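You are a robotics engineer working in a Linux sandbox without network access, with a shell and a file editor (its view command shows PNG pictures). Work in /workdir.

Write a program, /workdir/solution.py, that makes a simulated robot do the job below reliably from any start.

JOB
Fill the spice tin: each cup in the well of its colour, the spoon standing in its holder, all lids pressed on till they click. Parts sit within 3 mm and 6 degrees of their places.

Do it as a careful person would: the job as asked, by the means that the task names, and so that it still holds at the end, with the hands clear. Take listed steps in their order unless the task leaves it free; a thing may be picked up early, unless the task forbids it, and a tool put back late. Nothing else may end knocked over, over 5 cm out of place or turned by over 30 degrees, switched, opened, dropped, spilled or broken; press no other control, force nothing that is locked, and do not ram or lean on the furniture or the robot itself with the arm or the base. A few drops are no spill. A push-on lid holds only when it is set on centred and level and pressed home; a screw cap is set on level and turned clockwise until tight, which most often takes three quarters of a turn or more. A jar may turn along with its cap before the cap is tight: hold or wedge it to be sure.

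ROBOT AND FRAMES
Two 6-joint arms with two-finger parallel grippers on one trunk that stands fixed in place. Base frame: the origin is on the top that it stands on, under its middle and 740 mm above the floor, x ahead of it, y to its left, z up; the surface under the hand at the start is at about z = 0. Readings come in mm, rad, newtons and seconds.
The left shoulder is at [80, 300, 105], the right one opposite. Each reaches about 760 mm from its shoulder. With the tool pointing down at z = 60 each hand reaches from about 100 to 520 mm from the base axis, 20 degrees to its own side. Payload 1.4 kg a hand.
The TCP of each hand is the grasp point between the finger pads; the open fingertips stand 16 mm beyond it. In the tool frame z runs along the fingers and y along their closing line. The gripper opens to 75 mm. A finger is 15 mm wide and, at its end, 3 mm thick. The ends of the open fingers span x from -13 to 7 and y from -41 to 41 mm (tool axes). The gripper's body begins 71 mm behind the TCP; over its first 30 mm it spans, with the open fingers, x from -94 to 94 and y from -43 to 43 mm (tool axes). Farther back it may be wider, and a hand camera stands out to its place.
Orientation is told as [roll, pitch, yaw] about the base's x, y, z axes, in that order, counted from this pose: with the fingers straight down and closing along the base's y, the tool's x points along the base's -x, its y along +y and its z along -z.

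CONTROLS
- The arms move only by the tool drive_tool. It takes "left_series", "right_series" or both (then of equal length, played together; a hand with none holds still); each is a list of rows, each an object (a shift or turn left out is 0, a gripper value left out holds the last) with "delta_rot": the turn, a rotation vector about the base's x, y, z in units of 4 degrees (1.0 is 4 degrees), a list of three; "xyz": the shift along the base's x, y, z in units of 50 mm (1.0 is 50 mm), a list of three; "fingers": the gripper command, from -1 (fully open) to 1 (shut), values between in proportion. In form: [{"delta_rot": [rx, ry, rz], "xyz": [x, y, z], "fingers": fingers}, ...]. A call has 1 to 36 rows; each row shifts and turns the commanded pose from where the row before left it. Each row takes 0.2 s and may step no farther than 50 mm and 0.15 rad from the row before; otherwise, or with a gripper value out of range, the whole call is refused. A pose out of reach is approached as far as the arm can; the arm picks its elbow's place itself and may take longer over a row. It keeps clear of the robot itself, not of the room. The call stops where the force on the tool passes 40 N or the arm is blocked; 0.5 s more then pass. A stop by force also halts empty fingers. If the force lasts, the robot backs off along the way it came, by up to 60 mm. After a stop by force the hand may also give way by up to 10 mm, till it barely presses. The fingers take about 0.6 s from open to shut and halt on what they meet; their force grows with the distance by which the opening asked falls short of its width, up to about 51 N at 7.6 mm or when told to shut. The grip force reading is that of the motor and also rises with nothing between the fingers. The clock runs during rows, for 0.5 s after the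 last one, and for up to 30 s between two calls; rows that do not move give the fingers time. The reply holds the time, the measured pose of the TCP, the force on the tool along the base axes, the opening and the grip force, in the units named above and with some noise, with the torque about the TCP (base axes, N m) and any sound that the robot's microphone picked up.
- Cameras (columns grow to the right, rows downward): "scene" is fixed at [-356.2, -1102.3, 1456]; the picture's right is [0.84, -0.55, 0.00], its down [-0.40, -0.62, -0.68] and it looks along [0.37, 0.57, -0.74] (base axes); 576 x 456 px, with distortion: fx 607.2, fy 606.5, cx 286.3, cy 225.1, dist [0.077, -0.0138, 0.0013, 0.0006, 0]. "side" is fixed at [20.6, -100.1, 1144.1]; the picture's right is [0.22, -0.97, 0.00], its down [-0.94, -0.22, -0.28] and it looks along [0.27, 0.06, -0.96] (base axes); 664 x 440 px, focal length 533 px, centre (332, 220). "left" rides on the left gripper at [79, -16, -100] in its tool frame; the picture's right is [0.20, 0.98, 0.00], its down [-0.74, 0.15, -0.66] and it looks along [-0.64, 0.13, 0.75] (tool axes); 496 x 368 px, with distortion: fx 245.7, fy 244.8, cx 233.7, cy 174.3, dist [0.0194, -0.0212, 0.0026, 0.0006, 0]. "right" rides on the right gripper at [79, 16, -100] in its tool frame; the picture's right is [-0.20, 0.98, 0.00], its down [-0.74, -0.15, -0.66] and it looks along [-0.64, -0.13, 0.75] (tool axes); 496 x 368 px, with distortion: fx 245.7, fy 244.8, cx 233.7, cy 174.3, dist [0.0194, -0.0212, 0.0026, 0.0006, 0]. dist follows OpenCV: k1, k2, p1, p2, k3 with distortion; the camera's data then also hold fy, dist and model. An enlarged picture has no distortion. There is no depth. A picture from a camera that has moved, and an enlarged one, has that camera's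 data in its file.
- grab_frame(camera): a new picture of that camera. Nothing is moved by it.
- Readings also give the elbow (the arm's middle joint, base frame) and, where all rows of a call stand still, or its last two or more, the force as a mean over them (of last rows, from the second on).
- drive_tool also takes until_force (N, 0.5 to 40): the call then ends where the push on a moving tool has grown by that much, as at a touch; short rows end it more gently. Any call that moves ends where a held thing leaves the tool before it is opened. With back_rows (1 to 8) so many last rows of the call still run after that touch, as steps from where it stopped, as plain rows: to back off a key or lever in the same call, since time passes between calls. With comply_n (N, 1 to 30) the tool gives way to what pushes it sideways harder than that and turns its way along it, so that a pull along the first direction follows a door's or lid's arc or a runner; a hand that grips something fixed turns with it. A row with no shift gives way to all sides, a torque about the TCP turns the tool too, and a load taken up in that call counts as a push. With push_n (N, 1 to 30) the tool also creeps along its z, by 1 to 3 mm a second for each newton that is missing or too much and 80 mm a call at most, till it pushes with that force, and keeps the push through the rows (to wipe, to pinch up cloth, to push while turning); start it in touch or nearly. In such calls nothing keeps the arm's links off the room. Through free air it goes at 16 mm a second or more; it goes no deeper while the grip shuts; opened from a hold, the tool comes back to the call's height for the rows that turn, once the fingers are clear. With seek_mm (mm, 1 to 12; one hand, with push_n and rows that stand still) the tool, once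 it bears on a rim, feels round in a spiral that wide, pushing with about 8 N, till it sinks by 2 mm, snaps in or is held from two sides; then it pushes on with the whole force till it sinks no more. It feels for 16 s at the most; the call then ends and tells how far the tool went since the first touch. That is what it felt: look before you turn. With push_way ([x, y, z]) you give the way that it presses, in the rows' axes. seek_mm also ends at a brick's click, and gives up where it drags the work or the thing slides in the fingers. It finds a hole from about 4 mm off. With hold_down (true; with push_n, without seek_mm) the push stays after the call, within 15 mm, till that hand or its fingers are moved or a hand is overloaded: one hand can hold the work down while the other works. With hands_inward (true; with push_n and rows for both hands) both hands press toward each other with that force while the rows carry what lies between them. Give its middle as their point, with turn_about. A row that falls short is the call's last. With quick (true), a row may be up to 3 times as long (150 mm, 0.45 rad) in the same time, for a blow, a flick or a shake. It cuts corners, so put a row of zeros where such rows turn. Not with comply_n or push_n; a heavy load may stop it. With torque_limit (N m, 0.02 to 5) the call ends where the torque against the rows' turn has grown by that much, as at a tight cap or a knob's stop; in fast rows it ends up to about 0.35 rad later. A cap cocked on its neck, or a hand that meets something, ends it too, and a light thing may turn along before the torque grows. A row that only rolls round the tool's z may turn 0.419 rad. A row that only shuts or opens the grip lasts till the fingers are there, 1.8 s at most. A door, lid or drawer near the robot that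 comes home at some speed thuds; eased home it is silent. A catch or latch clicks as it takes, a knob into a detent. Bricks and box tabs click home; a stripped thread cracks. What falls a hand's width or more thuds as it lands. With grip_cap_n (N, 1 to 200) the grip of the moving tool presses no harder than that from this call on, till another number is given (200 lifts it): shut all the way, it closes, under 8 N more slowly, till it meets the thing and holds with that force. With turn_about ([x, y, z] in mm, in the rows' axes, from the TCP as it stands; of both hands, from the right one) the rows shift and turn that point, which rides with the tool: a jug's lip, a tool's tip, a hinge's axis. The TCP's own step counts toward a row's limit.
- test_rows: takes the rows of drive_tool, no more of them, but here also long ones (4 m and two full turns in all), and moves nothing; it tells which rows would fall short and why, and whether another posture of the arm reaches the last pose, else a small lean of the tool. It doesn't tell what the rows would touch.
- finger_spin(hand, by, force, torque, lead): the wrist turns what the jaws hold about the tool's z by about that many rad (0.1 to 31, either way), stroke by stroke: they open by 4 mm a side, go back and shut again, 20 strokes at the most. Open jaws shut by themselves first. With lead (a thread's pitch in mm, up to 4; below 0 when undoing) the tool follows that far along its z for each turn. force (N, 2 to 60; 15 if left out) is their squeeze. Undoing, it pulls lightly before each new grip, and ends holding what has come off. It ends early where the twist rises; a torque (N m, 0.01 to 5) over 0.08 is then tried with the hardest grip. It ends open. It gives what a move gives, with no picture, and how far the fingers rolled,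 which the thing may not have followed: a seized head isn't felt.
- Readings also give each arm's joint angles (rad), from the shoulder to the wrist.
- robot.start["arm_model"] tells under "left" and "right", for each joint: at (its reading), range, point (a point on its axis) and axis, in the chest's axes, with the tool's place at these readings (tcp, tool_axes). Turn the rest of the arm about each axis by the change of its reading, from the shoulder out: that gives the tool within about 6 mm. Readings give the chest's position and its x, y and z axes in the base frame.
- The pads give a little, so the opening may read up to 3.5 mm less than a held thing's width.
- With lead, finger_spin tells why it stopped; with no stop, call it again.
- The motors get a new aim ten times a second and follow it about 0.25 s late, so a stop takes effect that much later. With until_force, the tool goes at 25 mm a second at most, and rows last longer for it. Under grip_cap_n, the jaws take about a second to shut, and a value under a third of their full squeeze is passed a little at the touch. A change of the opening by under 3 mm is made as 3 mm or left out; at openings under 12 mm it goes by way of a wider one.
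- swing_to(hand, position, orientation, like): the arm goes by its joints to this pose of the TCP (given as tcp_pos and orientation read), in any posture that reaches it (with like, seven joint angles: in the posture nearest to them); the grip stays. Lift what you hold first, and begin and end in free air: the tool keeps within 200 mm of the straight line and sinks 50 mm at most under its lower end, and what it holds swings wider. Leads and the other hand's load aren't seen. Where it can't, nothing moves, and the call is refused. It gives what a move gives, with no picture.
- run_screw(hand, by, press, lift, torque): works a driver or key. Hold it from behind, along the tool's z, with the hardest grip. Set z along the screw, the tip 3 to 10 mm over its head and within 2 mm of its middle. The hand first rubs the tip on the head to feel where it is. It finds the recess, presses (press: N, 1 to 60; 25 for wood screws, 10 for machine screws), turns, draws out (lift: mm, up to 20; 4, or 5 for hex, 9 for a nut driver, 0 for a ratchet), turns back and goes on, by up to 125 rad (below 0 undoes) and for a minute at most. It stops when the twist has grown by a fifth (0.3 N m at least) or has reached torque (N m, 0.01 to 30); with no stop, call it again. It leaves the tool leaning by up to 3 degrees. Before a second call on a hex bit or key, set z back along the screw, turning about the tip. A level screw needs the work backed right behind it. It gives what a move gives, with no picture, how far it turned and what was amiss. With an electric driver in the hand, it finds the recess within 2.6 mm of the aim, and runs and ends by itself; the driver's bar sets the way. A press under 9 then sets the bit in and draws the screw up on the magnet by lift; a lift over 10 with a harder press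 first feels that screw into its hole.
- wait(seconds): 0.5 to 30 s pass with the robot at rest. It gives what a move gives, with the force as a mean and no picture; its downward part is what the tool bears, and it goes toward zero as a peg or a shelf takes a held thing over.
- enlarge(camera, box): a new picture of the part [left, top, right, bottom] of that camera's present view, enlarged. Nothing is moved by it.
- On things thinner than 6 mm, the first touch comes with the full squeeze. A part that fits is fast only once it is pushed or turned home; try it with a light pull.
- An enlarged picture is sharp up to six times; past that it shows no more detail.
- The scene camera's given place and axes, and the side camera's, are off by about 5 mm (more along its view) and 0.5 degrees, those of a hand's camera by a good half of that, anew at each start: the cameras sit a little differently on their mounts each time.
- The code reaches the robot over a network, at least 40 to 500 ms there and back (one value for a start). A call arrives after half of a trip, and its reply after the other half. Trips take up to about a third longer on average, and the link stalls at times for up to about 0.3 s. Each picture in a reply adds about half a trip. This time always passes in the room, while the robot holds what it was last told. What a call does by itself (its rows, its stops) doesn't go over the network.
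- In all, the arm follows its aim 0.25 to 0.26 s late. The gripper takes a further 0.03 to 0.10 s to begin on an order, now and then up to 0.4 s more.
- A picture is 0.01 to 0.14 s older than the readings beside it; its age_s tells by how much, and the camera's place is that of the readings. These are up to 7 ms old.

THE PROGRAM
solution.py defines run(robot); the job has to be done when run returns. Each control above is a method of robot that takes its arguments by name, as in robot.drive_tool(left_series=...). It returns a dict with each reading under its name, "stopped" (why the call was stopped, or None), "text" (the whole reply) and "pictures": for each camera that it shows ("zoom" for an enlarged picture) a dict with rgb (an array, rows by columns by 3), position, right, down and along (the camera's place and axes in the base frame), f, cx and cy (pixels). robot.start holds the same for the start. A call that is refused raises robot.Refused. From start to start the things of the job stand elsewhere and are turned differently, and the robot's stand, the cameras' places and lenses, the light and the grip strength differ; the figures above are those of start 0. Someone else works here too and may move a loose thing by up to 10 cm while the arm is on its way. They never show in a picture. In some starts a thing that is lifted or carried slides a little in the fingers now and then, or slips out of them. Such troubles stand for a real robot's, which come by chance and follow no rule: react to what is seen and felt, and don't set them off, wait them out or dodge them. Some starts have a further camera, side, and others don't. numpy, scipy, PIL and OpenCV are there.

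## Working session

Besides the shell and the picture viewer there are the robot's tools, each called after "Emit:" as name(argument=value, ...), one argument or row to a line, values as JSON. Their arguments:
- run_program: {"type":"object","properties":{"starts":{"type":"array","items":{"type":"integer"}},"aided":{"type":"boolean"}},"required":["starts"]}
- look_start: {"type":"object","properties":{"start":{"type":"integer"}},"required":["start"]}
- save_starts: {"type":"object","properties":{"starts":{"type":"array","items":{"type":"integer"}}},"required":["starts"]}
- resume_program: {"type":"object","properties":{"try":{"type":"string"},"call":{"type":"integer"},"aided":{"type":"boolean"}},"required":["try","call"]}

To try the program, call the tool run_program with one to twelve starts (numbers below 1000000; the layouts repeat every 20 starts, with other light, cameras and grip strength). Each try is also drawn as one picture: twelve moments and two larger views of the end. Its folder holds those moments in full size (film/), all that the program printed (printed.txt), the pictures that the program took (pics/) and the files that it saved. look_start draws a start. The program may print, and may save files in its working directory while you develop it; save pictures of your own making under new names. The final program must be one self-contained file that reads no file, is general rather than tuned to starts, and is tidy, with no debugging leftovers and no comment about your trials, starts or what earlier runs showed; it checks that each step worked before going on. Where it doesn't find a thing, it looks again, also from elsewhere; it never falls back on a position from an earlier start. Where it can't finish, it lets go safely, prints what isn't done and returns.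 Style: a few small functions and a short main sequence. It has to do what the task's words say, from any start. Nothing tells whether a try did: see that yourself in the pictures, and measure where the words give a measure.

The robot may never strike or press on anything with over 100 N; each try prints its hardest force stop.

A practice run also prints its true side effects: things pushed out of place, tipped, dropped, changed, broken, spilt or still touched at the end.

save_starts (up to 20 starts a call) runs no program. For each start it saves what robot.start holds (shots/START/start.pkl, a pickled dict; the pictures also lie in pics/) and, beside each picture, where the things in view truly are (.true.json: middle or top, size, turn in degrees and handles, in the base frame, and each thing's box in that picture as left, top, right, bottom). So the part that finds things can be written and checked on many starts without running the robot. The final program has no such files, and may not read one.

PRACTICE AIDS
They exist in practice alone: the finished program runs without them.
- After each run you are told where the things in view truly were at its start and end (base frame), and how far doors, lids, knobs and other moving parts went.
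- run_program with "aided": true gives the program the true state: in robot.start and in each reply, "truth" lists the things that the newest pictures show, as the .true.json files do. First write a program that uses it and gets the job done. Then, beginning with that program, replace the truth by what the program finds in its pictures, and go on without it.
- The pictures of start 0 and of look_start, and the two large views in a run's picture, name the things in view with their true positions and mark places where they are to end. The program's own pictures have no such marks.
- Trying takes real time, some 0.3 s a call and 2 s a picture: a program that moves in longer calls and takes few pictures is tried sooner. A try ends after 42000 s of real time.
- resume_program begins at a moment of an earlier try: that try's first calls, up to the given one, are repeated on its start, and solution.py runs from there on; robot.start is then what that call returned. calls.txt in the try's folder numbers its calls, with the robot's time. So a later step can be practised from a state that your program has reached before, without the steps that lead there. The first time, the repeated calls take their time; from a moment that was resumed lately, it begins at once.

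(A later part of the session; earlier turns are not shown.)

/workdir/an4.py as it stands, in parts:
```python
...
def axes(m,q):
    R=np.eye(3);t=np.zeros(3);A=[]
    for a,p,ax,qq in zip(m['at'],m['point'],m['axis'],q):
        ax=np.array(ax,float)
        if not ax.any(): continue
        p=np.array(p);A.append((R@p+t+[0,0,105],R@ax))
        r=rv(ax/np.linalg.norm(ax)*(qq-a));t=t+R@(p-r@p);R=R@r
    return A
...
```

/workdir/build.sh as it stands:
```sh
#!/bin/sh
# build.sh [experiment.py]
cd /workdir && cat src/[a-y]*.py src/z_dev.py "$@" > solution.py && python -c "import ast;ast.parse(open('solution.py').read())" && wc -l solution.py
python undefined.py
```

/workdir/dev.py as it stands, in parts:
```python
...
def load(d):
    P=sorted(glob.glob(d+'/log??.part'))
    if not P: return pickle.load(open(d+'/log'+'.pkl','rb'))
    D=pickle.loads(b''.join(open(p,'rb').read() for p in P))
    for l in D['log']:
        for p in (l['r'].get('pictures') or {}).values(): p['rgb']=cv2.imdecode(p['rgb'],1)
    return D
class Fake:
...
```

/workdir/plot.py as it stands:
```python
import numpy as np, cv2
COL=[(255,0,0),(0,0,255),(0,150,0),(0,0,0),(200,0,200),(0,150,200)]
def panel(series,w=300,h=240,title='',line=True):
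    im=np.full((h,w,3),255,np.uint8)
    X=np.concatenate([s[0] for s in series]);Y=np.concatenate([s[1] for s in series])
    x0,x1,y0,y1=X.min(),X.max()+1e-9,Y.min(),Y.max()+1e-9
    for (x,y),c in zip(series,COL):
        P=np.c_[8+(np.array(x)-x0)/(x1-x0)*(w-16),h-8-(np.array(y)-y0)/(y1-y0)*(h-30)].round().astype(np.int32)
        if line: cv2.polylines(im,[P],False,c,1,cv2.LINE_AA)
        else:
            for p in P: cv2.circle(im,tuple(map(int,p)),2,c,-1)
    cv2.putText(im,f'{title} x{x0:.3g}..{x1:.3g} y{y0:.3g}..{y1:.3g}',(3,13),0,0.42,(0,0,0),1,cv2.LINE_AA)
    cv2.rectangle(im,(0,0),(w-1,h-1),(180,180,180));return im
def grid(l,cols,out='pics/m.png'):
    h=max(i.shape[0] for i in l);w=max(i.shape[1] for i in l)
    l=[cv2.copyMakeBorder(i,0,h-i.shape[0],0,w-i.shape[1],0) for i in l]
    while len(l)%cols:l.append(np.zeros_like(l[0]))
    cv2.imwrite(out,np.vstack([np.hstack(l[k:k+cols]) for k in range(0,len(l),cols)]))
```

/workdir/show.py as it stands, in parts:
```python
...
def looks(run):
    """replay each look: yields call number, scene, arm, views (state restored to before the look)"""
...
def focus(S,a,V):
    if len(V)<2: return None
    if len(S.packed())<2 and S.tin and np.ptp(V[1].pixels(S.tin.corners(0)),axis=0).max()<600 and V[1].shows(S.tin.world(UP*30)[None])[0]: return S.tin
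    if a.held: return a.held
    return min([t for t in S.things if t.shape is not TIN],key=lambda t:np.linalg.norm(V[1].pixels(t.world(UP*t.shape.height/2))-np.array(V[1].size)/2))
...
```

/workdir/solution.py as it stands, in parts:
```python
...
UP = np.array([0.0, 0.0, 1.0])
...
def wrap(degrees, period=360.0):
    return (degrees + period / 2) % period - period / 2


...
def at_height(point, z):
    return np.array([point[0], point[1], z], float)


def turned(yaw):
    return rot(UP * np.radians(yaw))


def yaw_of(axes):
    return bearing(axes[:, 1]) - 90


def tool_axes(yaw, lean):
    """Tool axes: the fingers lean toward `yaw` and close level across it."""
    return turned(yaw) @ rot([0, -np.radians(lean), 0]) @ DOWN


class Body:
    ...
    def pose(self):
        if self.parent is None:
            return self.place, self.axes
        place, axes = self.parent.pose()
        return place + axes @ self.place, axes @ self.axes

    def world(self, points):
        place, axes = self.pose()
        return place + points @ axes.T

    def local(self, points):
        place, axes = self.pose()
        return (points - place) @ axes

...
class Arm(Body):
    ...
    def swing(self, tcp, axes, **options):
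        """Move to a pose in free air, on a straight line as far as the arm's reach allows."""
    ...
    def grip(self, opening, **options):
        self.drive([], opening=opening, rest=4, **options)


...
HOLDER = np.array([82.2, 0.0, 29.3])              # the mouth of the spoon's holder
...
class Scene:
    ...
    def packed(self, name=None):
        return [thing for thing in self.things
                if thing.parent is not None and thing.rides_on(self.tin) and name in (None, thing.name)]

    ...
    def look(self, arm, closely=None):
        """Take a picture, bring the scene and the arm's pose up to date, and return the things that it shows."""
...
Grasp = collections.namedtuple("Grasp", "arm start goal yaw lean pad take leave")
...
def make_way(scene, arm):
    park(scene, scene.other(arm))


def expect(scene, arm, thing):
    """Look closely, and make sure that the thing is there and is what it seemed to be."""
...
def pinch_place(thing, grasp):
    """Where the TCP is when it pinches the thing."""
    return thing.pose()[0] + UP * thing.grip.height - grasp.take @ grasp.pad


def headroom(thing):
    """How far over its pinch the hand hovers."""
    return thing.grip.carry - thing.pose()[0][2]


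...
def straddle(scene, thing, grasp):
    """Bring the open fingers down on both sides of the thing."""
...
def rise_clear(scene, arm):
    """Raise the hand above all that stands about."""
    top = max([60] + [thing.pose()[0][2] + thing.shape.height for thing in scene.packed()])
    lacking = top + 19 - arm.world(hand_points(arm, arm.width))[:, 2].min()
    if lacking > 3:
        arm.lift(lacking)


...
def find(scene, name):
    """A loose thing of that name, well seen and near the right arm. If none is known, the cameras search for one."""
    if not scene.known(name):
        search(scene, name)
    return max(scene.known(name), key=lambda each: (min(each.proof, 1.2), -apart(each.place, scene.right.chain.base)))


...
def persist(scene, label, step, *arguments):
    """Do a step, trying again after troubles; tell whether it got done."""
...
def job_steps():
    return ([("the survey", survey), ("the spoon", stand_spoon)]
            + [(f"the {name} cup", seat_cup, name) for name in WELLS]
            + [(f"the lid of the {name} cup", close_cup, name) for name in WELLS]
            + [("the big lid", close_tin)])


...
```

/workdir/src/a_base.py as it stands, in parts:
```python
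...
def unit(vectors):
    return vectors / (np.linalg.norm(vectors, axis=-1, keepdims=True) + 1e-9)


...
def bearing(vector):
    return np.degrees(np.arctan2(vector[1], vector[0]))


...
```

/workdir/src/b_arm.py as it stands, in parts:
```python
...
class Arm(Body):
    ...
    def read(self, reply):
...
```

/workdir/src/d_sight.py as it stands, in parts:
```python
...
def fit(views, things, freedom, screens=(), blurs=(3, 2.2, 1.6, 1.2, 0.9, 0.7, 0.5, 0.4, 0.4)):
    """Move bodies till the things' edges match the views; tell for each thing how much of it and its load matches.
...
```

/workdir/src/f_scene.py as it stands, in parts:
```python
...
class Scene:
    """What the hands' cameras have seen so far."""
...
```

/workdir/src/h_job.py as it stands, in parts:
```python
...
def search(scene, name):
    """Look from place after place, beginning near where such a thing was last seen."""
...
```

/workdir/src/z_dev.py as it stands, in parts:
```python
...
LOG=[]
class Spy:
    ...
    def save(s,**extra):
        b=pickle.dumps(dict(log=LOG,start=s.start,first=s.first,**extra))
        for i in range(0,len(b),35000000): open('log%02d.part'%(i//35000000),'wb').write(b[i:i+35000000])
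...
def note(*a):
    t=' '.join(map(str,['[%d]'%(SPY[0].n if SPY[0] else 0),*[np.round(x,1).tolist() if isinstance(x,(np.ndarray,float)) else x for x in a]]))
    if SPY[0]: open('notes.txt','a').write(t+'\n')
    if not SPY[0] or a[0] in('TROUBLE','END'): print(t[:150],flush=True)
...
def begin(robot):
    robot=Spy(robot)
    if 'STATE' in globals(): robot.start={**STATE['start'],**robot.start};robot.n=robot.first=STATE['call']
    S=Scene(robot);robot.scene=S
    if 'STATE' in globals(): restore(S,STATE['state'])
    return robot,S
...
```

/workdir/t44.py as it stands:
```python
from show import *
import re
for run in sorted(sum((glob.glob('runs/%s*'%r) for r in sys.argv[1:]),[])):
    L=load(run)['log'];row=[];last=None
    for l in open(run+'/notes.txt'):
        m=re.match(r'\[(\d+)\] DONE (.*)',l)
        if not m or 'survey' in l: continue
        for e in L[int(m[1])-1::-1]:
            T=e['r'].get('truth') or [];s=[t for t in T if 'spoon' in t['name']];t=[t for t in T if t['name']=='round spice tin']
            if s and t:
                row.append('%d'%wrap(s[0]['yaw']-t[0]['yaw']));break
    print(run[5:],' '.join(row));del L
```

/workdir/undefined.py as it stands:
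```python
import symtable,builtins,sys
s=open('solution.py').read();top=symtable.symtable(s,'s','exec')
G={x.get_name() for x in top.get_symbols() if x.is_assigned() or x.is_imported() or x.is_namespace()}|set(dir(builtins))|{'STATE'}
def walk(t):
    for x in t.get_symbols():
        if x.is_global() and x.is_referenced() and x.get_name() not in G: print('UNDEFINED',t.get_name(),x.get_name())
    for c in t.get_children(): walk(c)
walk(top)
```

```bash
cd /workdir && ls runs | grep -E '^04[1-9]' | tr '\n' ' '; echo; cat show.py dev.py | head -80; cat t45.py; cat why.py; df -h . | tail -1
```

```text
041_start131 041_start132 041_start133 041_start134 041_start135 041_start136 041_start137 041_start138 041_start139 041_start145 042_start200 042_start201 042_start202 042_start203 042_start204 042_start205 042_start206 042_start207 042_start208 042_start209 043_start208 043_start228 044_start151 044_start153 044_start154 044_start156 044_start208 044_start222 044_start229 044_start248 045_start210 045_start211 045_start212 045_start213 045_start214 045_start215 045_start216 045_start217 045_start218 045_start219 046_start211 046_start212 047_start6 
from dev import *
exec(open("/workdir/src/z_dev.py").read())
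def looks(run):
    """replay each look: yields call number, scene, arm, views (state restored to before the look)"""
    d=load(f'/workdir/runs/{run}');S=Scene(Fake(d['start']));A={'left':S.left,'right':S.right};L=d['log']
    if not any('gain' in (l['state'] or {}) for l in L):
        for s,a in A.items():
            P=[l['r']['pictures'][s] for l in L if l['name']=='grab_frame' and l['kw']['camera']==s][:5]
            if P: balance(a,[View(a,p) for p in P])
    for i,l in enumerate(L):
        r=l['r']
        if 'left_tcp_pos' in r:
            for a in A.values(): a.read(r)
        if l['name']=='grab_frame' and l['state']:
            def make(l=l,i=i):
                restore(S,l['state']);a=A[l['kw']['camera']];V=[View(a,l['r']['pictures'][a.side])]
                if i+1<len(L) and L[i+1]['name']=='enlarge': V.append(View(a,L[i+1]['r']['pictures']['zoom']))
                S.frame=lambda a:V[0];S.close_up=lambda v,p:V[1:]
                return S,a,V
            yield i+1+d.get('first',0),make
def focus(S,a,V):
    if len(V)<2: return None
    if len(S.packed())<2 and S.tin and np.ptp(V[1].pixels(S.tin.corners(0)),axis=0).max()<600 and V[1].shows(S.tin.world(UP*30)[None])[0]: return S.tin
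    if a.held: return a.held
    return min([t for t in S.things if t.shape is not TIN],key=lambda t:np.linalg.norm(V[1].pixels(t.world(UP*t.shape.height/2))-np.array(V[1].size)/2))
if __name__=='__main__':
    out=[];want=[int(x) for x in sys.argv[4:]]
    for n,make in looks(sys.argv[1]):
        if n in want:
            S,a,V=make();seen=S.look(a,focus(S,a,V))
            print(n,a.place,np.degrees(rotvec(a.skew)),a.shift,[(t.name,t.pose()[0].round(1).tolist()) for t in seen])
            for v in V:
                im=overlay(v,seen,float(sys.argv[3]),others=S.things);cv2.putText(im,str(n),(5,18),0,.6,(0,0,255),2);out.append(im)
    grid(out,int(sys.argv[2]),'pics/m.jpg')
import pickle,glob,json,sys,time
for _f in sorted(glob.glob('/workdir/src/[a-y]*.py')): exec(compile(open(_f).read(),_f,'exec'))
from plot import grid
def load(d):
    P=sorted(glob.glob(d+'/log??.part'))
    if not P: return pickle.load(open(d+'/log'+'.pkl','rb'))
    D=pickle.loads(b''.join(open(p,'rb').read() for p in P))
    for l in D['log']:
        for p in (l['r'].get('pictures') or {}).values(): p['rgb']=cv2.imdecode(p['rgb'],1)
    return D
class Fake:
    def __init__(s,start): s.start=start
def frames(run,tag=None):
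    """yield (arms, side, picture, entry) along a Spy log"""
    d=load(f'/workdir/runs/{run}');F=Fake(d['start']);A={s:Arm(F,s) for s in('left','right')}
    for l in d['log']:
        r=l['r']
        if 'left_tcp_pos' in r:
            for a in A.values(): a.read(r)
        if r.get('pictures') and (tag is None or l['tag']==tag): yield A,l['kw']['camera'],list(r['pictures'].values())[0],l
def overlay(view,things,s=2,gamma=.7,others=()):
    im=cv2.resize((255*view.rgb**gamma).astype(np.uint8)[...,::-1],None,fx=s,fy=s,interpolation=cv2.INTER_CUBIC)
    for t in things:
        P,_=open_edges(view,t,list(things)+list(others))
        for u in view.pixels(P): cv2.circle(im,(int(round((u[0]+.5)*s-.5)),int(round((u[1]+.5)*s-.5))),1 if s>2 else 0,(0,255,0),-1)
    cs,_=cv2.findContours(cv2.resize(view.free,None,fx=s,fy=s).astype(np.uint8),cv2.RETR_LIST,cv2.CHAIN_APPROX_SIMPLE);cv2.drawContours(im,cs,-1,(255,0,255),1)
    return im
def truth(n):
    T=[]
    for c in ('scene','side','left','right'):
        try: L=json.load(open(f'/workdir/shots/{n%20}/pics/000_{c}.true.json'))['things']
        except FileNotFoundError: continue
        for t in L:
            if not any(t['centre']==u['centre'] for u in T): T.append(t)
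    return T
def as_things(T):
    out=[]
    for t in T:
        n=t['name'];sh=TIN if 'tin' in n.split() else LID if 'clear' in n else BIG_LID if 'big' in n else SPOON if 'spoon' in n else CUP if 'cup' in n else None
        if sh: out.append(Thing(n.split()[0] if sh is CUP else {id(TIN):'tin',id(LID):'lid',id(BIG_LID):'big lid',id(SPOON):'spoon'}[id(sh)],sh,at_height(t['centre'],t['foot_top_z'][0]),turned(t['yaw']+90)))
    return out
np.set_printoptions(precision=2,suppress=True,linewidth=170)
from show import *
import io,contextlib
for n in range(20):
    st=pickle.load(open(f'shots/{n}/start.pkl','rb'));S=Scene(Fake(st));R=S.right
    T=[t for f in glob.glob(f'shots/{n}/pics/*.true.json') for t in json.load(open(f))['things'] if t['name']=='round spice tin'][0]
    tin=Thing('tin',TIN,at_height(T['centre'],0),turned(T['yaw']+90));p=tin.world(at_height(HOLDER,55));row=[]
    for yaw in (-90,-60,-38,60,90,110,130):
        ok=[l for l in range(0,60,5) if all(R.reaches(p+UP*h-tool_axes(yaw+T['yaw']+90,l)@[-2,0,7],tool_axes(yaw+T['yaw']+90,l)) for h in(0,35))]
        row.append('%d:%s'%(yaw,'%d-%d'%(ok[0],ok[-1]) if ok else '--'))
    print(n,p[:2].round(),int(apart(p,R.chain.base)),int(bearing(p-R.chain.base)),' '.join('%-10s'%r for r in row))
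# why.py scale RUN:call ...   replay looks, print supports, overlay -> pics/m.jpg
from show import *
import dev
out=[];F=dev.fit
def spy(views,things,*a,**k):
    s=F(views,things,*a,**k);print('   ',' '.join('%s %.2f%s'%(t.name[:4],v,t.pose()[0][:2].round().astype(int).tolist() if t.parent is None else '') for t,v in s.items()));spy.things=list(things);spy.views=views;return s
dev.fit=spy
for arg in sys.argv[2:]:
    run,want=arg.split(':');run=glob.glob('/workdir/runs/'+run.replace('s','_start'))[0].split('/')[-1]
    for n,make in looks(run):
        if str(n) in want.split(','):
            S,a,V=make();print(run,n,a.side,a.place.round());seen=S.look(a,focus(S,a,V))
            print('   ->',np.degrees(rotvec(a.skew)),a.shift)
            for im in [overlay(v,spy.things,float(sys.argv[1]),others=S.things) for v in spy.views[-1:]]: cv2.putText(im,str(n),(5,18),0,.6,(0,0,255),2);out.append(im)
grid(out,3,'pics/m.jpg')
/dev/vda        252G   20G   62G  24% /
```

```bash
cd /workdir && cat src/d_sight.py; for r in runs/04[146]*; do echo $r $(grep -m1 'DONE the spoon' $r/notes.txt | cut -c1-8) $(grep -m1 'DONE the masoor cup' $r/notes.txt| cut -c1-8); done
```

```text
# ---------------------------------------------------------------- pictures

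class View(Body):
    """A picture from a hand's camera. It is good for as long as that hand stands still."""

    def __init__(self, arm, picture):
        axes = Rotation.from_matrix(np.array([picture[key] for key in ("right", "down", "along")]).T).as_matrix()
        super().__init__((picture["position"] - arm.read_tcp) @ arm.read_axes + arm.mount,
                         arm.read_axes.T @ axes, arm)
        self.focal = np.array([picture["f"], picture.get("fy", picture["f"])])
        self.centre = np.array([picture["cx"], picture["cy"]]) - 0.5
        self.rgb = np.minimum(picture["rgb"] * arm.gain / 255, 1)
        self.size = self.rgb.shape[1::-1]
        if "dist" in picture:
            lens = np.vstack([np.c_[np.diag(self.focal), self.centre], UP])
            maps = cv2.initUndistortRectifyMap(lens, np.array(picture["dist"]), None, lens, self.size, cv2.CV_32F)
            self.rgb = np.clip(cv2.remap(self.rgb, *maps, cv2.INTER_CUBIC, borderMode=cv2.BORDER_REPLICATE), 0, 1)
        self.lab = cv2.cvtColor(self.rgb, cv2.COLOR_RGB2Lab)
        self.free = self.past_hand()

    def past_hand(self):
        """Mask of the pixels that the camera's own gripper does not cover."""
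        free = np.ones(self.size[::-1], np.uint8)
        finger = np.vstack([FINGER, [[7, 0, -62], [7, 30, -62], [-60, 0, -50]]])
        palm = np.array([[-60, -150, -38], [-60, 150, -38], [0, 150, -90], [0, -150, -90]])
        for part in both_fingers(finger, self.parent.width) + [palm]:
            cv2.fillConvexPoly(free, cv2.convexHull(self.pixels(self.parent.world(part)).astype(np.int32)), 0)
        rim = 2 * int(self.focal[0] / 130) + 3
        return cv2.erode(free, np.ones((rim, rim)), borderValue=0).astype(np.float32)

    def pixels(self, points):
        local = self.local(points)
        return local[..., :2] / np.maximum(local[..., 2:], 1) * self.focal + self.centre

    def shows(self, points):
        return sample(self.free, self.pixels(points)[None])[0] > 0.9


def sample(image, pixels):
    return cv2.remap(image, pixels.astype(np.float32), None, cv2.INTER_LINEAR)


def open_edges(view, thing, things):
    """The thing's edges that nothing hides in the view."""
    eye, axes = view.pose()[0], thing.pose()[1]
    points, ways = thing.edges(thing.local(eye))
    points = thing.world(points)
    seen = view.shows(points)
    for other in things:
        seen &= ~other.hides(points, eye, -0.4 if other is thing else 0.8)
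    return points[seen], ways[seen] @ axes.T


def edge_errors(view, points, ways, blur):
    """How far the picture's edges lie beside these, how sure that is, and which way that is measured."""
    across = unit(np.cross(ways, points - view.pose()[0]))
    spots = view.pixels(points)
    along = unit(view.pixels(points + 0.1 * ways) - spots)
    normal = along[:, ::-1] * [1, -1]
    scale = ((view.pixels(points + 0.1 * across) - spots) * normal).sum(1) / 0.1      # pixels to a mm
    spread = np.maximum(blur * np.abs(scale), 0.6)[:, None]
    steps = np.arange(-(3 * spread.max() + 2).round(), 3 * spread.max() + 2, 0.5)
    lines = spots[:, None] + steps[:, None] * normal[:, None]
    colours = sum(sample(view.lab, lines + k * along[:, None]) for k in (-1, 0, 1)) / 3
    slope = 2 * np.linalg.norm(gaussian_filter1d(colours, 1.2, axis=1, order=1), axis=2)
    left, middle, right = slope[:, :-2], slope[:, 1:-1], slope[:, 2:]
    peak = (middle > left) & (middle >= right) & (sample(view.free, lines[:, 1:-1]) > 0.9)
    where = steps[1:-1] + 0.25 * np.clip((left - right) / np.minimum(left + right - 2 * middle, -1e-6), -1, 1)
    weight = peak * middle ** 2 / (middle ** 2 + 9) * np.exp(-0.5 * (where / spread) ** 2)
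    total = weight.sum(1)
    return (weight * where).sum(1) / (total + 1e-9) / scale, total / (total + 0.15), across


def fit(views, things, freedom, screens=(), blurs=(3, 2.2, 1.6, 1.2, 0.9, 0.7, 0.5, 0.4, 0.4)):
    """Move bodies till the things' edges match the views; tell for each thing how much of it and its load matches.

    `freedom` gives, for each body that may move, how unsure its turn and its place are."""
    sure = np.concatenate([1 / (np.r_[np.radians(turn), shift] + 1e-5) ** 2 for turn, shift in freedom.values()])
    moved, support = np.zeros(len(sure)), {}
    for blur in blurs:
        normal, pull = np.diag(sure), -sure * moved
        support = {thing: np.zeros(2) for thing in things}
        for view, thing in itertools.product(views, things):
            points, ways = open_edges(view, thing, screens)
            if len(points) < 3:
                continue
            errors, weights, across = edge_errors(view, points, ways, blur)
            for carrier in filter(thing.rides_on, things):
                support[carrier] += weights.sum(), len(points)
            rows = np.hstack([(int(thing.rides_on(body)) - view.rides_on(body)) * leverage(body, points, across)
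                              for body in freedom])
            weights = weights / (0.5 + blur) ** 2
            normal += rows.T @ (weights[:, None] * rows)
            pull += rows.T @ (weights * errors)
        step = np.linalg.solve(normal, pull)
        moved += step
        for body, change in zip(freedom, step.reshape(-1, 6)):
            body.axes, body.place = rot(change[:3]) @ body.axes, body.place + change[3:]
    return {thing: matched / max(count, 25) for thing, (matched, count) in support.items()}


def poses(bodies):
    return {body: (body.place, body.axes) for body in bodies}


def put(saved):
    for body, pose in saved.items():
        body.place, body.axes = pose


def leverage(body, points, across):
    """How a turn and a shift of the body, in its parent's axes, move points along `across`."""
    axes = np.eye(3) if body.parent is None else body.parent.pose()[1]
    return np.hstack([np.cross(points - body.pose()[0], across) @ axes, across @ axes])


def seek(view, points, ways, reach):
    """The shift across the line of sight, up to `reach`, that lays edges best on those of the picture."""
    if len(points) < 10:
        return np.zeros(3)
    sight = unit(points.mean(0) - view.pose()[0])
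    aside, steps = unit(np.cross(sight, UP)), np.linspace(-reach, reach, 81)
    shifts = np.array(list(itertools.product(steps, steps))) @ [aside, np.cross(aside, sight)]
    normal = 1.5 * unit(view.pixels(points + 0.1 * ways) - view.pixels(points))[:, ::-1] * [1, -1]
    spots, smooth = view.pixels(points + shifts[:, None]), cv2.GaussianBlur(view.lab, None, 1)
    strength = ((sample(smooth, spots + normal) - sample(smooth, spots - normal)) ** 2).sum(2)
    match = (strength / (strength + 50) * sample(view.free, spots)).sum(1)
    return shifts[np.argmax(match / (4 * reach + np.linalg.norm(shifts, axis=1)))]


def calibrate(arm, views):
    """Find where the camera truly sits, from the outline of the fingers in pictures of different scenes."""
    view = views[-1]
    view.lab = cv2.cvtColor(np.max([each.rgb for each in views], axis=0), cv2.COLOR_RGB2Lab)
    view.free, before = np.ones_like(view.free), view.place
    fit([view], [Fingers(arm)], {view: ([0, 0, 0], [4, 4, 4])}, blurs=(5, 5, 4, 3, 2, 1.5, 1, 0.7, 0.5))
    arm.mount = arm.mount + view.place - before


runs/041_start131 [100] DO [494] DO
runs/041_start132 [96] DON [450] DO
runs/041_start133 [100] DO [411] DO
runs/041_start134 [116] DO [477] DO
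runs/041_start135 [110] DO [484] DO
runs/041_start136 [126] DO [485] DO
runs/041_start137 [117] DO [427] DO
runs/041_start138 [108] DO [479] DO
runs/041_start139 [110] DO [499] DO
runs/041_start145 [108] DO [429] DO
runs/044_start151 [110] DO [463] DO
runs/044_start153 [125] DO [448] DO
runs/044_start154 [112] DO [553] DO
runs/044_start156 [98] DON [451] DO
runs/044_start208 [110] DO [474] DO
runs/044_start222 [106] DO [489] DO
runs/044_start229 [103] DO [418] DO
runs/044_start248 [100] DO [466] DO
runs/046_start211 [104] DO
runs/046_start212 [106] DO
```

```bash
cd /workdir && cat >> src/z_dev.py <<'EOF'
def true_spoon():
    for l in LOG[::-1][:3]:
        T=l['r'].get('truth') or [];s=[t for t in T if 'spoon' in t['name']];t=[t for t in T if t['name']=='round spice tin']
        if s and t:
            s,t=s[0],t[0];c,A=np.array(t['centre']),turned(t['yaw']+90)
            return 'TRUE yaw %d tilt %s at %s z%g tin %s %g'%(wrap(s['yaw']-t['yaw']),s.get('tilt'),((s['centre']-c)@A)[:2].round(1).tolist(),s['foot_top_z'][0],t['centre'][:2],t['yaw'])
    return ''
EOF
cat > x12.py <<'EOF'
def twist_spoon(scene, spoon, first, last):
    arm, pad = scene.right, np.array([0, 0, 14])
    take, leave = (tool_axes(yaw_of(scene.tin.axes) + yaw, 25) for yaw in (first, last))
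    grasp = Grasp(arm, spoon.pose()[0], None, None, 25, pad, take, leave)
    arm.swing(pinch_place(spoon, grasp) + UP * headroom(spoon), take, opening=28)
    expect(scene, arm, scene.tin)
    note('hover', first, last, true_spoon())
    take, leave = (tool_axes(yaw_of(scene.tin.axes) + yaw, 25) for yaw in (first, last))
    grasp = Grasp(arm, spoon.pose()[0], None, None, 25, pad, take, leave)
    straddle(scene, spoon, grasp)
    arm.grip(0, grip_cap_n=8)
    scene.look(arm, spoon)
    note('pinched', arm.width, scene.tin.local(arm.world(pad)), yaw_of(arm.axes) - yaw_of(scene.tin.axes), true_spoon())
    if first != last:
        arm.swing(scene.tin.world(at_height(HOLDER, arm.world(pad)[2])) - leave @ pad, leave)
        scene.look(arm, spoon)
        note('turned', arm.width, scene.tin.local(arm.world(pad)), yaw_of(arm.axes) - yaw_of(scene.tin.axes), true_spoon())
    spoon.axes = np.eye(3)
    arm.grip(24)
    rise_clear(scene, arm)
    scene.look(arm, spoon)
    note('left', true_spoon())

def square_spoon(scene):
    arm, tin, spoon = scene.right, find(scene, "tin"), scene.packed("spoon")[0]
    make_way(scene, arm)
    off = wrap(yaw_of(spoon.axes))
    note('off', off)
    if off > 25:
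        twist_spoon(scene, spoon, off, 0)
    if off < -25:
        twist_spoon(scene, spoon, off + 90, 90)
    twist_spoon(scene, spoon, 90, 90)

def run(robot):
    robot,S=begin(robot)
    try:
        steps=job_steps()[:2]+[('square',square_spoon)]
        while steps and persist(S,*steps[0]): steps.pop(0)
        note('END',[s[0] for s in steps][:1])
    finally: robot.save()
EOF
./build.sh x12.py
```

```text
1613 solution.py
```

Emit:
run_program(
  starts=[211,206,208],
  aided=true,
)

```text
start 211: the program ran to its end; ended at 253 s after 144 calls; force stops 0; side effects: none; picture: runs/048_start211/film.png
truly, at the start (base frame, mm): round spice tin middle [400.0, -115.0, 25.0], turned -98.0 degrees; little brass spoon middle [451.0, 371.0, 30.0], turned -88.0 degrees; mustard cup middle [252.0, 89.0, 25.0], turned -88.0 degrees; masoor cup middle [249.0, 181.0, 25.0], turned -88.0 degrees; turmeric cup middle [246.0, 273.0, 25.0], turned -88.0 degrees; fennel cup middle [243.0, 365.0, 25.0], turned -88.0 degrees; cumin cup middle [355.0, 92.0, 25.0], turned -88.0 degrees; chilli cup middle [353.0, 184.0, 25.0], turned -88.0 degrees; urad cup middle [350.0, 276.0, 25.0], turned -88.0 degrees; clear cup lid middle [347.0, 368.0, 16.0], turned -88.0 degrees; clear cup lid middle [459.0, 95.0, 16.0], turned -88.0 degrees; clear cup lid middle [457.0, 187.0, 16.0], turned -88.0 degrees; clear cup lid middle [454.0, 279.0, 16.0], turned -88.0 degrees; clear cup lid middle [239.0, -297.0, 16.0], turned -90.0 degrees; clear cup lid middle [343.0, -297.0, 16.0], turned -90.0 degrees; clear cup lid middle [447.0, -297.0, 16.0], turned -90.0 degrees
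truly, at the end (base frame, mm): round spice tin middle [403.0, -115.0, 25.0], turned -98.0 degrees; little brass spoon middle [484.0, -127.0, 38.0], turned -98.0 degrees; mustard cup middle [252.0, 89.0, 25.0], turned -88.0 degrees; masoor cup middle [249.0, 181.0, 25.0], turned -88.0 degrees; turmeric cup middle [246.0, 273.0, 25.0], turned -88.0 degrees; fennel cup middle [243.0, 365.0, 25.0], turned -88.0 degrees; cumin cup middle [356.0, 92.0, 25.0], turned -88.0 degrees; chilli cup middle [353.0, 184.0, 25.0], turned -88.0 degrees; urad cup middle [350.0, 276.0, 25.0], turned -88.0 degrees; clear cup lid middle [347.0, 368.0, 16.0], turned -88.0 degrees; clear cup lid middle [459.0, 96.0, 16.0], turned -88.0 degrees; clear cup lid middle [457.0, 188.0, 16.0], turned -88.0 degrees; clear cup lid middle [454.0, 279.0, 16.0], turned -88.0 degrees; clear cup lid middle [239.0, -297.0, 16.0], turned -90.0 degrees; clear cup lid middle [343.0, -297.0, 16.0], turned -90.0 degrees; clear cup lid middle [447.0, -297.0, 16.0], turned -90.0 degrees
[144] END []

start 206: the program ran to its end; ended at 177 s after 122 calls; force stops 0; side effects: none; picture: runs/048_start206/film.png
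truly, at the start (base frame, mm): round spice tin middle [384.0, -300.0, 25.0], turned -88.0 degrees; little brass spoon middle [439.0, 176.0, 30.0], turned -87.0 degrees; mustard cup middle [245.0, -111.0, 25.0], turned -87.0 degrees; masoor cup middle [240.0, -19.0, 25.0], turned -87.0 degrees; turmeric cup middle [236.0, 73.0, 25.0], turned -87.0 degrees; fennel cup middle [231.0, 165.0, 25.0], turned -87.0 degrees; cumin cup middle [349.0, -105.0, 25.0], turned -87.0 degrees; chilli cup middle [344.0, -14.0, 25.0], turned -87.0 degrees; urad cup middle [339.0, 78.0, 25.0], turned -87.0 degrees; clear cup lid middle [335.0, 170.0, 16.0], turned -87.0 degrees; clear cup lid middle [453.0, -100.0, 16.0], turned -87.0 degrees; clear cup lid middle [448.0, -8.0, 16.0], turned -87.0 degrees; clear cup lid middle [443.0, 84.0, 16.0], turned -87.0 degrees; clear cup lid middle [243.0, -489.0, 16.0], turned -90.0 degrees; clear cup lid middle [347.0, -488.0, 16.0], turned -90.0 degrees; clear cup lid middle [451.0, -488.0, 16.0], turned -90.0 degrees
truly, at the end (base frame, mm): round spice tin middle [385.0, -300.0, 25.0], turned -88.0 degrees; little brass spoon middle [467.0, -296.0, 38.0], turned -88.0 degrees; mustard cup middle [245.0, -111.0, 25.0], turned -87.0 degrees; masoor cup middle [240.0, -19.0, 25.0], turned -87.0 degrees; turmeric cup middle [236.0, 73.0, 25.0], turned -87.0 degrees; fennel cup middle [231.0, 165.0, 25.0], turned -87.0 degrees; cumin cup middle [349.0, -105.0, 25.0], turned -87.0 degrees; chilli cup middle [344.0, -14.0, 25.0], turned -87.0 degrees; urad cup middle [339.0, 78.0, 25.0], turned -87.0 degrees; clear cup lid middle [335.0, 170.0, 16.0], turned -87.0 degrees; clear cup lid middle [453.0, -100.0, 16.0], turned -87.0 degrees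; clear cup lid middle [448.0, -8.0, 16.0], turned -87.0 degrees; clear cup lid middle [443.0, 84.0, 16.0], turned -87.0 degrees; clear cup lid middle [243.0, -489.0, 16.0], turned -90.0 degrees; clear cup lid middle [347.0, -488.0, 16.0], turned -90.0 degrees; clear cup lid middle [451.0, -488.0, 16.0], turned -90.0 degrees
[122] TROUBLE square: the right hand cannot reach [ 461. -317.  128.]
[122] TROUBLE square: the right hand cannot reach [ 461. -317.  128.]
[122] TROUBLE square: the right hand cannot reach [ 461. -317.  128.]
[122] TROUBLE square: the right hand cannot reach [ 461. -317.  128.]
[122] TROUBLE square: the right hand cannot reach [ 461. -317.  128.]
[122] TROUBLE square: the right hand cannot reach [ 461. -317.  128.]
[122] END ['square']

start 208: the program crashed; ended at 211 s after 131 calls; force stops 0; side effects: none; picture: runs/048_start208/film.png
truly, at the start (base frame, mm): round spice tin middle [406.0, -83.0, 25.0], turned -88.0 degrees; little brass spoon middle [449.0, 377.0, 30.0], turned -88.0 degrees; mustard cup middle [252.0, 93.0, 25.0], turned -88.0 degrees; masoor cup middle [248.0, 185.0, 25.0], turned -88.0 degrees; turmeric cup middle [245.0, 277.0, 25.0], turned -88.0 degrees; fennel cup middle [241.0, 369.0, 25.0], turned -88.0 degrees; cumin cup middle [356.0, 97.0, 25.0], turned -88.0 degrees; chilli cup middle [352.0, 189.0, 25.0], turned -88.0 degrees; urad cup middle [348.0, 281.0, 25.0], turned -88.0 degrees; clear cup lid middle [345.0, 373.0, 16.0], turned -88.0 degrees; clear cup lid middle [460.0, 102.0, 16.0], turned -88.0 degrees; clear cup lid middle [456.0, 193.0, 16.0], turned -88.0 degrees; clear cup lid middle [452.0, 285.0, 16.0], turned -88.0 degrees; clear cup lid middle [246.0, -291.0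, 16.0], turned -90.0 degrees; clear cup lid middle [350.0, -292.0, 16.0], turned -90.0 degrees; clear cup lid middle [454.0, -293.0, 16.0], turned -90.0 degrees
truly, at the end (base frame, mm): round spice tin middle [406.0, -83.0, 25.0], turned -88.0 degrees; little brass spoon middle [489.0, -81.0, 38.0], turned -87.0 degrees; mustard cup middle [252.0, 93.0, 25.0], turned -88.0 degrees; masoor cup middle [249.0, 185.0, 25.0], turned -88.0 degrees; turmeric cup middle [245.0, 277.0, 25.0], turned -88.0 degrees; fennel cup middle [241.0, 369.0, 25.0], turned -88.0 degrees; cumin cup middle [356.0, 97.0, 25.0], turned -88.0 degrees; chilli cup middle [352.0, 189.0, 25.0], turned -88.0 degrees; urad cup middle [349.0, 281.0, 25.0], turned -88.0 degrees; clear cup lid middle [345.0, 373.0, 16.0], turned -88.0 degrees; clear cup lid middle [460.0, 102.0, 16.0], turned -88.0 degrees; clear cup lid middle [456.0, 193.0, 16.0], turned -88.0 degrees; clear cup lid middle [452.0, 285.0, 16.0], turned -88.0 degrees; clear cup lid middle [246.0, -291.0, 16.0], turned -90.0 degrees; clear cup lid middle [350.0, -292.0, 16.0], turned -90.0 degrees; clear cup lid middle [454.0, -293.0, 16.0], turned -90.0 degrees
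[130] TROUBLE square: the spoon is not to be seen
Traceback (most recent call last):
  File "solution.py", line 1611, in run
    while steps and persist(S,*steps[0]): steps.pop(0)
                    ~~~~~~~^^^^^^^^^^^^^
  File "solution.py", line 1476, in persist
    if attempt(label, step, scene, *arguments):
       ~~~~~~~^^^^^^^^^^^^^^^^^^^^^^^^^^^^^^^^
  File "solution.py", line 1466, in attempt
    action(*arguments)
    ~~~~~~^^^^^^^^^^^^
  File "solution.py", line 1597, in square_spoon
    arm, tin, spoon = scene.right, find(scene, "tin"), scene.packed("spoon")[0]
                                                       ~~~~~~~~~~~~~~~~~~~~~^^^
IndexError: list index out of range
```

```bash
cd /workdir && for r in runs/048*; do echo $r; sed -n '/DONE the spoon/,$p' $r/notes.txt | grep -v TROUBLE | uniq | cut -c1-170; done; cat pv.py; python - <<'EOF'
from show import *
st=pickle.load(open('shots/0/start.pkl','rb'));S=Scene(Fake(st));print(S.right.chain.limits)
EOF
```

```text
runs/048_start206
[106] DONE the spoon
[106] off -89.8
[108] hover 0.2 90 TRUE yaw -91 tilt 0 at [82.0, -0.9] z12 tin [384.0, -300.0] -88
[111] over spoon [-1.4, -0.5, 21.5] -0.2
[112] down [-1.9, -0.2, -1.0]
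[115] pinched 4.7 [80.7, -1.1, 52.6] 0.2 TRUE yaw -90 tilt 0 at [82.0, -0.9] z12 tin [384.0, -300.0] -88
[118] turned 4.7 [82.4, -0.6, 56.2] -270.0 TRUE yaw 0 tilt 3 at [82.1, 0.1] z15 tin [384.0, -300.0] -88
[122] left TRUE yaw 0 tilt 5 at [82.1, 1.1] z11 tin [385.0, -300.0] -88
[122] off 0.0
[122] END ['square']
runs/048_start208
[106] DONE the spoon
[107] off 51.4
[109] hover 51.4 0 TRUE yaw 53 tilt 0 at [82.1, 0.1] z12 tin [406.0, -83.0] -88
[112] over spoon [-0.4, -2.0, 15.0] -1.3
[113] down [0.7, -2.6, 3.4]
[118] pinched 14.8 [82.7, 0.5, 55.1] 50.8 TRUE yaw 53 tilt 2 at [83.1, 0.1] z12 tin [406.0, -83.0] -88
[121] turned 14.8 [82.9, -0.2, 57.0] 0.4 TRUE yaw 2 tilt 2 at [82.0, -0.9] z14 tin [406.0, -83.0] -88
[125] left TRUE yaw 1 tilt 5 at [83.0, -0.9] z12 tin [406.0, -83.0] -88
[127] hover 90 90 TRUE yaw 1 tilt 5 at [83.0, -0.9] z12 tin [406.0, -83.0] -88
runs/048_start211
[96] DONE the spoon
[97] off 64.5
[99] hover 64.5 0 TRUE yaw 64 tilt 0 at [80.8, 0.2] z12 tin [400.0, -115.0] -98
[102] over spoon [-0.7, -1.4, 18.8] 2.4
[103] down [-1.4, -0.7, 3.7]
[116] pinched 14.4 [83.1, 1.8, 54.9] 64.2 TRUE yaw 65 tilt 2 at [82.7, 0.5] z12 tin [400.0, -115.0] -98
[119] turned 14.4 [84.4, 0.3, 55.3] 0.8 TRUE yaw 1 tilt 2 at [82.7, 0.5] z12 tin [400.0, -115.0] -98
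[123] left TRUE yaw 1 tilt 2 at [82.7, 0.5] z12 tin [400.0, -115.0] -98
[125] hover 90 90 TRUE yaw 1 tilt 2 at [82.7, 0.5] z12 tin [400.0, -115.0] -98
[128] over spoon [-0.8, -4.1, 7.4] 2.1
[132] over spoon [0.9, -0.3, 12.8] 1.8
[133] down [0.7, 0.8, 3.9]
[140] pinched 4.8 [82.9, 1.0, 55.5] 89.6 TRUE yaw 0 tilt 1 at [82.9, -0.5] z12 tin [401.0, -115.0] -98
[144] left TRUE yaw 0 tilt 0 at [81.9, -0.6] z12 tin [403.0, -115.0] -98
[144] DONE square
[144] END []
"""pv.py RUN lo hi [pattern] [cols] [scale]: montage of a try's pictures"""
import sys,glob,cv2,os
from plot import grid
run=sys.argv[1].replace('s','_start');lo,hi=int(sys.argv[2]),int(sys.argv[3]);pat=sys.argv[4] if len(sys.argv)>4 else ''
F=sorted((int(os.path.basename(f).split('_')[0]),f) for f in glob.glob(f'runs/{run}/pics/*{pat}*.png'));out=[]
for n,f in F:
    if lo<=n<=hi:
        im=cv2.imread(f);s=float(sys.argv[6]) if len(sys.argv)>6 else 1;im=cv2.resize(im,None,fx=s,fy=s,interpolation=cv2.INTER_AREA);cv2.putText(im,str(n),(5,18),0,.6,(0,0,255),2);out.append(im)
print(len(out));grid(out[:24],int(sys.argv[5]) if len(sys.argv)>5 else 4,'pics/m.jpg')
[[-2.58  3.02]
 [-1.54  2.06]
 [ 0.03  3.05]
 [-1.54  1.54]
 [ 0.03  3.11]
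 [-2.06  2.06]]
```

```bash
cd /workdir && python why.py 1.0 048s208:111,124,129 048s211:122,127 048s206:121 2>&1 | cut -c1-200
```

```text
048_start208 111 right [484. -82.  83.]
    tin 0.74[405, -80] spoo 0.77
   -> [-3.98 -0.76  1.76] [-0.    0.   -1.28]
048_start208 124 right [482. -77. 102.]
    tin 0.67[406, -82] spoo 0.63
   -> [-4.72  0.33  1.78] [-0.    0.   -1.55]
048_start208 129 right [489. -81.  77.]
    tin 0.70[404, -79] spoo 0.39
   -> [-3.37 -1.17  1.75] [-0.    0.   -1.58]
048_start211 122 right [ 481. -119.   96.]
    lid 0.30[484, -217] tin 0.77[400, -111] spoo 0.81
   -> [ 1.04  0.43 -2.56] [-0.   -0.    0.93]
048_start211 127 right [ 487. -127.   78.]
    tin 0.72[403, -110] spoo 0.58
   -> [-0.6   1.42 -2.59] [-0.   -0.    2.13]
048_start206 121 right [ 461. -317.  101.]
    tin 0.78[378, -313] spoo 0.58
   -> [ 0.39  1.33 -1.93] [ -7.56 -13.13   2.08]
```

View /workdir/pics/m.jpg

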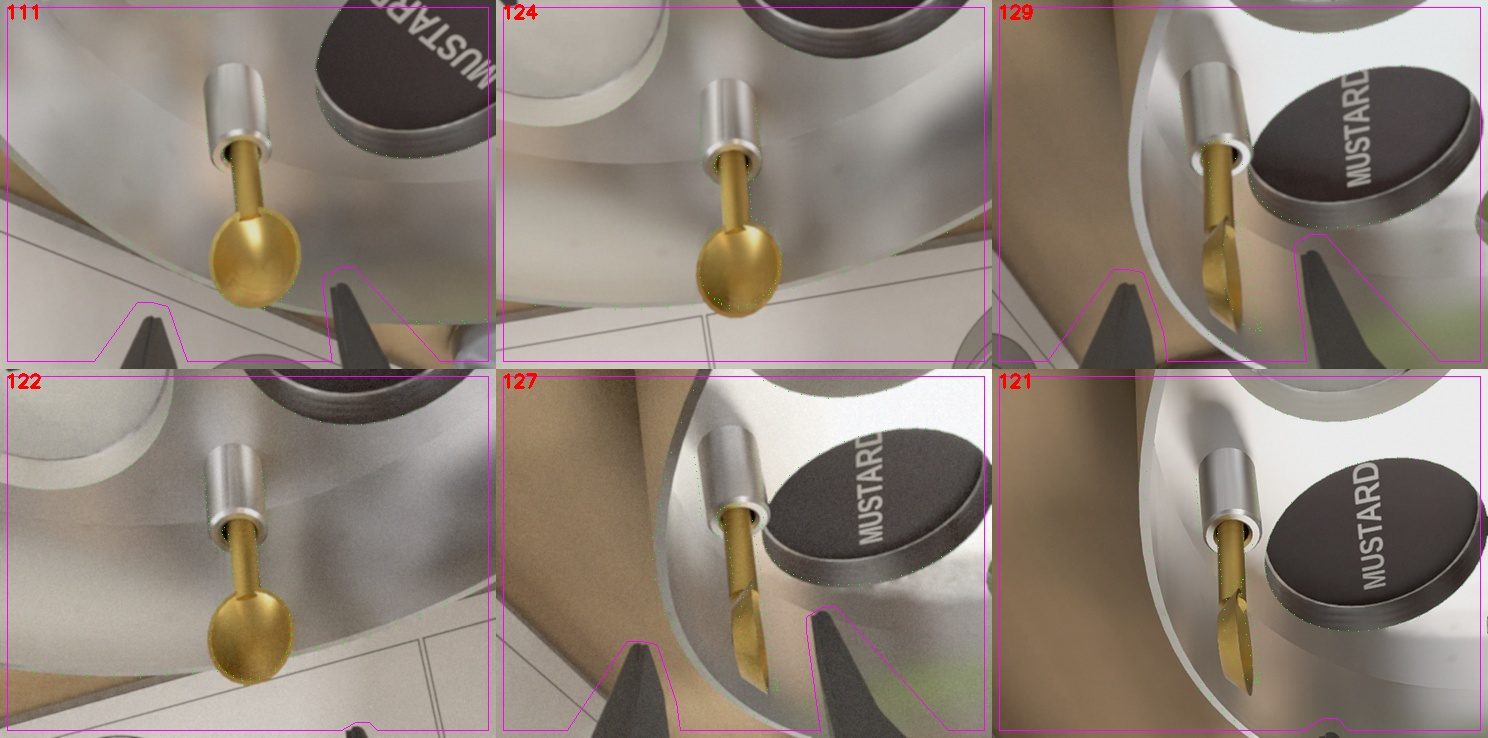

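```bash
cd /workdir; sed -i "s/row.append('%d'%wrap(s\[0\]\['yaw'\]-t\[0\]\['yaw'\]))/row.append('%d\/%s'%(wrap(s[0]['yaw']-t[0]['yaw']),s[0].get('tilt')))/" t44.py && python t44.py 041 044 046
```

```text
041_start131 64/4 64/4 63/6 60/6 60/6 60/6 60/6 60/6 60/6 60/6 60/6 60/6 60/6 60/6 60/6 60/0 60/0
041_start132 64/2 64/0 44/6 44/5 44/5 44/5 44/5 44/5 44/5 44/5 44/5 44/5 44/5 44/5 44/5 48/5 48/5
041_start133 57/0 57/0 55/5 53/6 53/6 53/6 53/6 53/6 53/6 53/6 53/6 53/6 53/6 53/6 53/6 52/6 52/6
041_start134 64/0 64/0 64/0 61/5 61/5 61/5 61/6 61/6 61/6 61/6 61/6 61/6 61/6 61/6 61/6 68/4 68/4
041_start135 55/4 55/5 48/5 52/6 52/6 52/6 52/6 52/6 52/6 52/6 52/6 52/6 52/6 52/6 52/6 59/0 59/0
041_start136 59/3 59/3 59/3 56/6 56/6 56/6 56/6 56/6 56/6 56/6 55/6 56/6 56/6 55/6 55/6 54/5 54/5
041_start137 77/5 77/5 54/5 52/6 53/6 53/6 53/6 53/6 53/6 52/6 53/6 52/6 52/6 52/6 53/6 54/5 54/5
041_start138 59/0 59/0 29/6 23/6 23/6 23/6 23/6 23/6 23/6 23/6 23/6 23/6 23/6 23/6 23/6 23/6 23/6
041_start139 45/0 45/0 41/5 44/5 44/5 44/5 44/5 44/5 44/5 44/5 44/5 44/5 44/5 44/5 44/5 44/0 44/0
041_start145 51/4 51/4 51/4 53/6 53/6 53/6 53/6 53/6 53/6 53/6 53/6 53/6 53/6 53/6 53/6 56/0 56/0
044_start151 65/3 65/3 55/5 53/6 53/6 53/6 53/6 53/6 53/6 53/6 53/6 53/6 53/6 53/6 53/6 58/3 58/3
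044_start153 56/3 56/3 44/5 50/5 50/5 50/5 50/5 50/5 50/5 50/5 50/5 50/5 50/5 50/5 50/5 50/0 50/0
044_start154 63/3 63/3 63/3 59/5 59/5 59/5 59/5 59/6 59/6 59/6 59/6 59/6 58/6 59/6 59/6 59/0 59/0
044_start156 59/0 59/0 59/4 52/6 52/6 52/6 52/6 52/6 52/6 52/6 52/6 52/6 52/6 52/6 52/6 52/5 52/5
044_start208 53/0 53/0 52/6 52/6 52/6 52/6 52/6 52/6 52/6 52/6 52/6 52/6 52/6 52/6 52/6 53/0 53/0
044_start222 45/0 45/0 45/0 46/5 46/5 46/5 46/5 46/5 46/5 46/5 46/5 47/5 47/5 47/5 47/5 51/0 51/0
044_start229 -87/3 -87/3 -86/5 -82/5 -82/5 -82/5 -82/5 -82/5 -82/5 -82/5 -82/5 -82/5 -82/5 -82/6 -82/6 -84/3 -84/3
044_start248 53/0 53/0 51/5 53/6 53/6 53/6 53/6 53/6 53/6 53/6 53/6 53/6 53/6 53/6 53/6 53/0 53/0
046_start211 64/0 64/0 63/5 63/5
046_start212 64/4 64/4 38/6 38/6
```

```bash
cd /workdir && grep -n "def brass_only" -A12 src/e_spot.py; cat > t46.py <<'EOF'
from show import *
import re
def truth_at(L,n):
    for l in (L[n],L[n-1]):
        T=l['r'].get('truth') or [];s=[t for t in T if 'spoon' in t['name']];t=[t for t in T if t['name']=='round spice tin']
        if s and t: return wrap(s[0]['yaw']-t[0]['yaw']),s[0].get('tilt'),s[0]['foot_top_z'][0]
for run in sorted(sum((glob.glob('runs/%s*'%r) for r in sys.argv[1:]),[])):
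    run=run[5:];L=load('runs/'+run)['log'];n0=int(re.search(r'\[(\d+)\] DONE the spoon',open(f'runs/{run}/notes.txt').read())[1])
    for n,make in looks(run):
        if n<n0-4: continue
        S,a,V=make()
        if len(V)<2 or not S.packed('spoon') or focus(S,a,V).name!='spoon' or a.width<18: continue
        sp=S.packed('spoon')[0];S.look(a,sp);tr=truth_at(L,n);row=[]
        for d in (-25,-10,0,10,25):
            sp.axes=turned(tr[0]+d);sp.place=at_height(HOLDER,12)
            for k in range(2): su=fit(V[1:],[sp],{sp:([4,4,20],[0.5,0.5,0])},S.things)[sp]
            row.append('%5.1f/%.1f(%.2f)'%(wrap(yaw_of(sp.axes)-tr[0]),np.degrees(np.hypot(*sp.axes[:2,2])),su))
        e=sp.local(V[0].pose()[0])-[0,0,43]
        print(run[-3:],n,tr,'eye az %4d el %d d %d'%(bearing(-e),np.degrees(np.arcsin(unit(e)[2])),np.linalg.norm(e)),' '.join(row))
EOF
python t46.py 048
```

```text
30:def brass_only(view):
31-    """The view as a grey picture in which brass alone is bright."""
32-    view = copy.copy(view)
33-    view.lab = 150 * np.dstack([np.clip(cv2.medianBlur(brassiness(tints(view.rgb)), 5), 0.3, 0.5)] * 3)
34-    return view
35-
36-
37-class Plan:
38-    """A view redrawn as from straight above, true to scale for what lies at height z."""
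39-
40-    def __init__(self, view, z):
41-        self.eye, axes = view.pose()
42-        steps = np.arange(-210, 210, CELL)
206 104 (-91.0, 0, 12.0) eye az   21 el 28 d 389   3.9/2.1(0.87)   4.0/2.1(0.87)   4.2/2.1(0.87)   4.2/2.1(0.87)   4.4/2.1(0.87)
206 110 (-91.0, 0, 12.0) eye az   83 el 38 d 147  -0.8/2.4(0.86)  -0.3/2.2(0.86)   0.1/0.9(0.83)  -0.6/2.3(0.86)  -0.5/2.4(0.86)
206 121 (0.0, 5, 11.0) eye az   79 el 38 d 158  -4.5/2.5(0.78)  -0.3/3.0(0.84)  -0.0/3.2(0.85)  -0.0/3.3(0.85)   0.1/3.2(0.85)
208 104 (53.0, 0, 12.0) eye az  -16 el 29 d 337  -4.8/0.9(0.84)  -4.8/0.8(0.84)  -4.6/0.9(0.84)  -4.5/0.9(0.84)  -4.4/0.9(0.84)
208 111 (53.0, 0, 12.0) eye az  -10 el 36 d 142   0.3/0.9(0.86)   0.9/1.0(0.85)   1.2/1.0(0.85)   1.4/1.1(0.85)   1.8/1.1(0.85)
208 124 (1.0, 5, 12.0) eye az   -7 el 38 d 156  -4.9/2.0(0.86)  -4.5/2.0(0.86)  -4.1/2.0(0.86)  -3.9/2.0(0.86)  -3.4/2.0(0.86)
208 129 (1.0, 5, 12.0) eye az   78 el 32 d 137 -16.3/3.6(0.80) -14.0/3.5(0.74)   0.6/3.6(0.83)   0.6/3.6(0.83)   0.6/3.6(0.83)
211 94 (64.0, 0, 12.0) eye az  -17 el 31 d 334  -3.7/1.8(0.85)  -3.5/1.8(0.85)  -3.5/1.8(0.85)  -3.3/1.8(0.85)  -2.6/1.9(0.85)
211 101 (64.0, 0, 12.0) eye az   -9 el 35 d 151   1.3/0.8(0.86)   1.9/0.9(0.86)   2.5/0.9(0.86)   3.0/0.9(0.86)   3.7/1.0(0.86)
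211 122 (1.0, 2, 12.0) eye az   -8 el 37 d 152  -2.0/0.5(0.87)  -1.3/0.5(0.87)  -0.9/0.6(0.87)  -0.6/0.6(0.87)  -0.1/0.6(0.87)
211 127 (1.0, 2, 12.0) eye az   87 el 30 d 145  -5.5/0.9(0.85)  -5.1/0.9(0.85)  -4.8/1.0(0.85)  -4.1/1.1(0.85)  -3.8/1.1(0.85)
211 131 (1.0, 2, 12.0) eye az   81 el 32 d 147 -11.6/1.1(0.81)  -7.9/1.0(0.81)  -1.6/1.5(0.84)  -1.1/1.6(0.85)  -1.0/1.6(0.85)
211 143 (0.0, 0, 12.0) eye az   83 el 41 d 157  -6.8/2.0(0.85)  -3.4/1.8(0.85)  -2.7/1.8(0.85)  -2.5/1.7(0.85)  -2.1/1.6(0.86)
```

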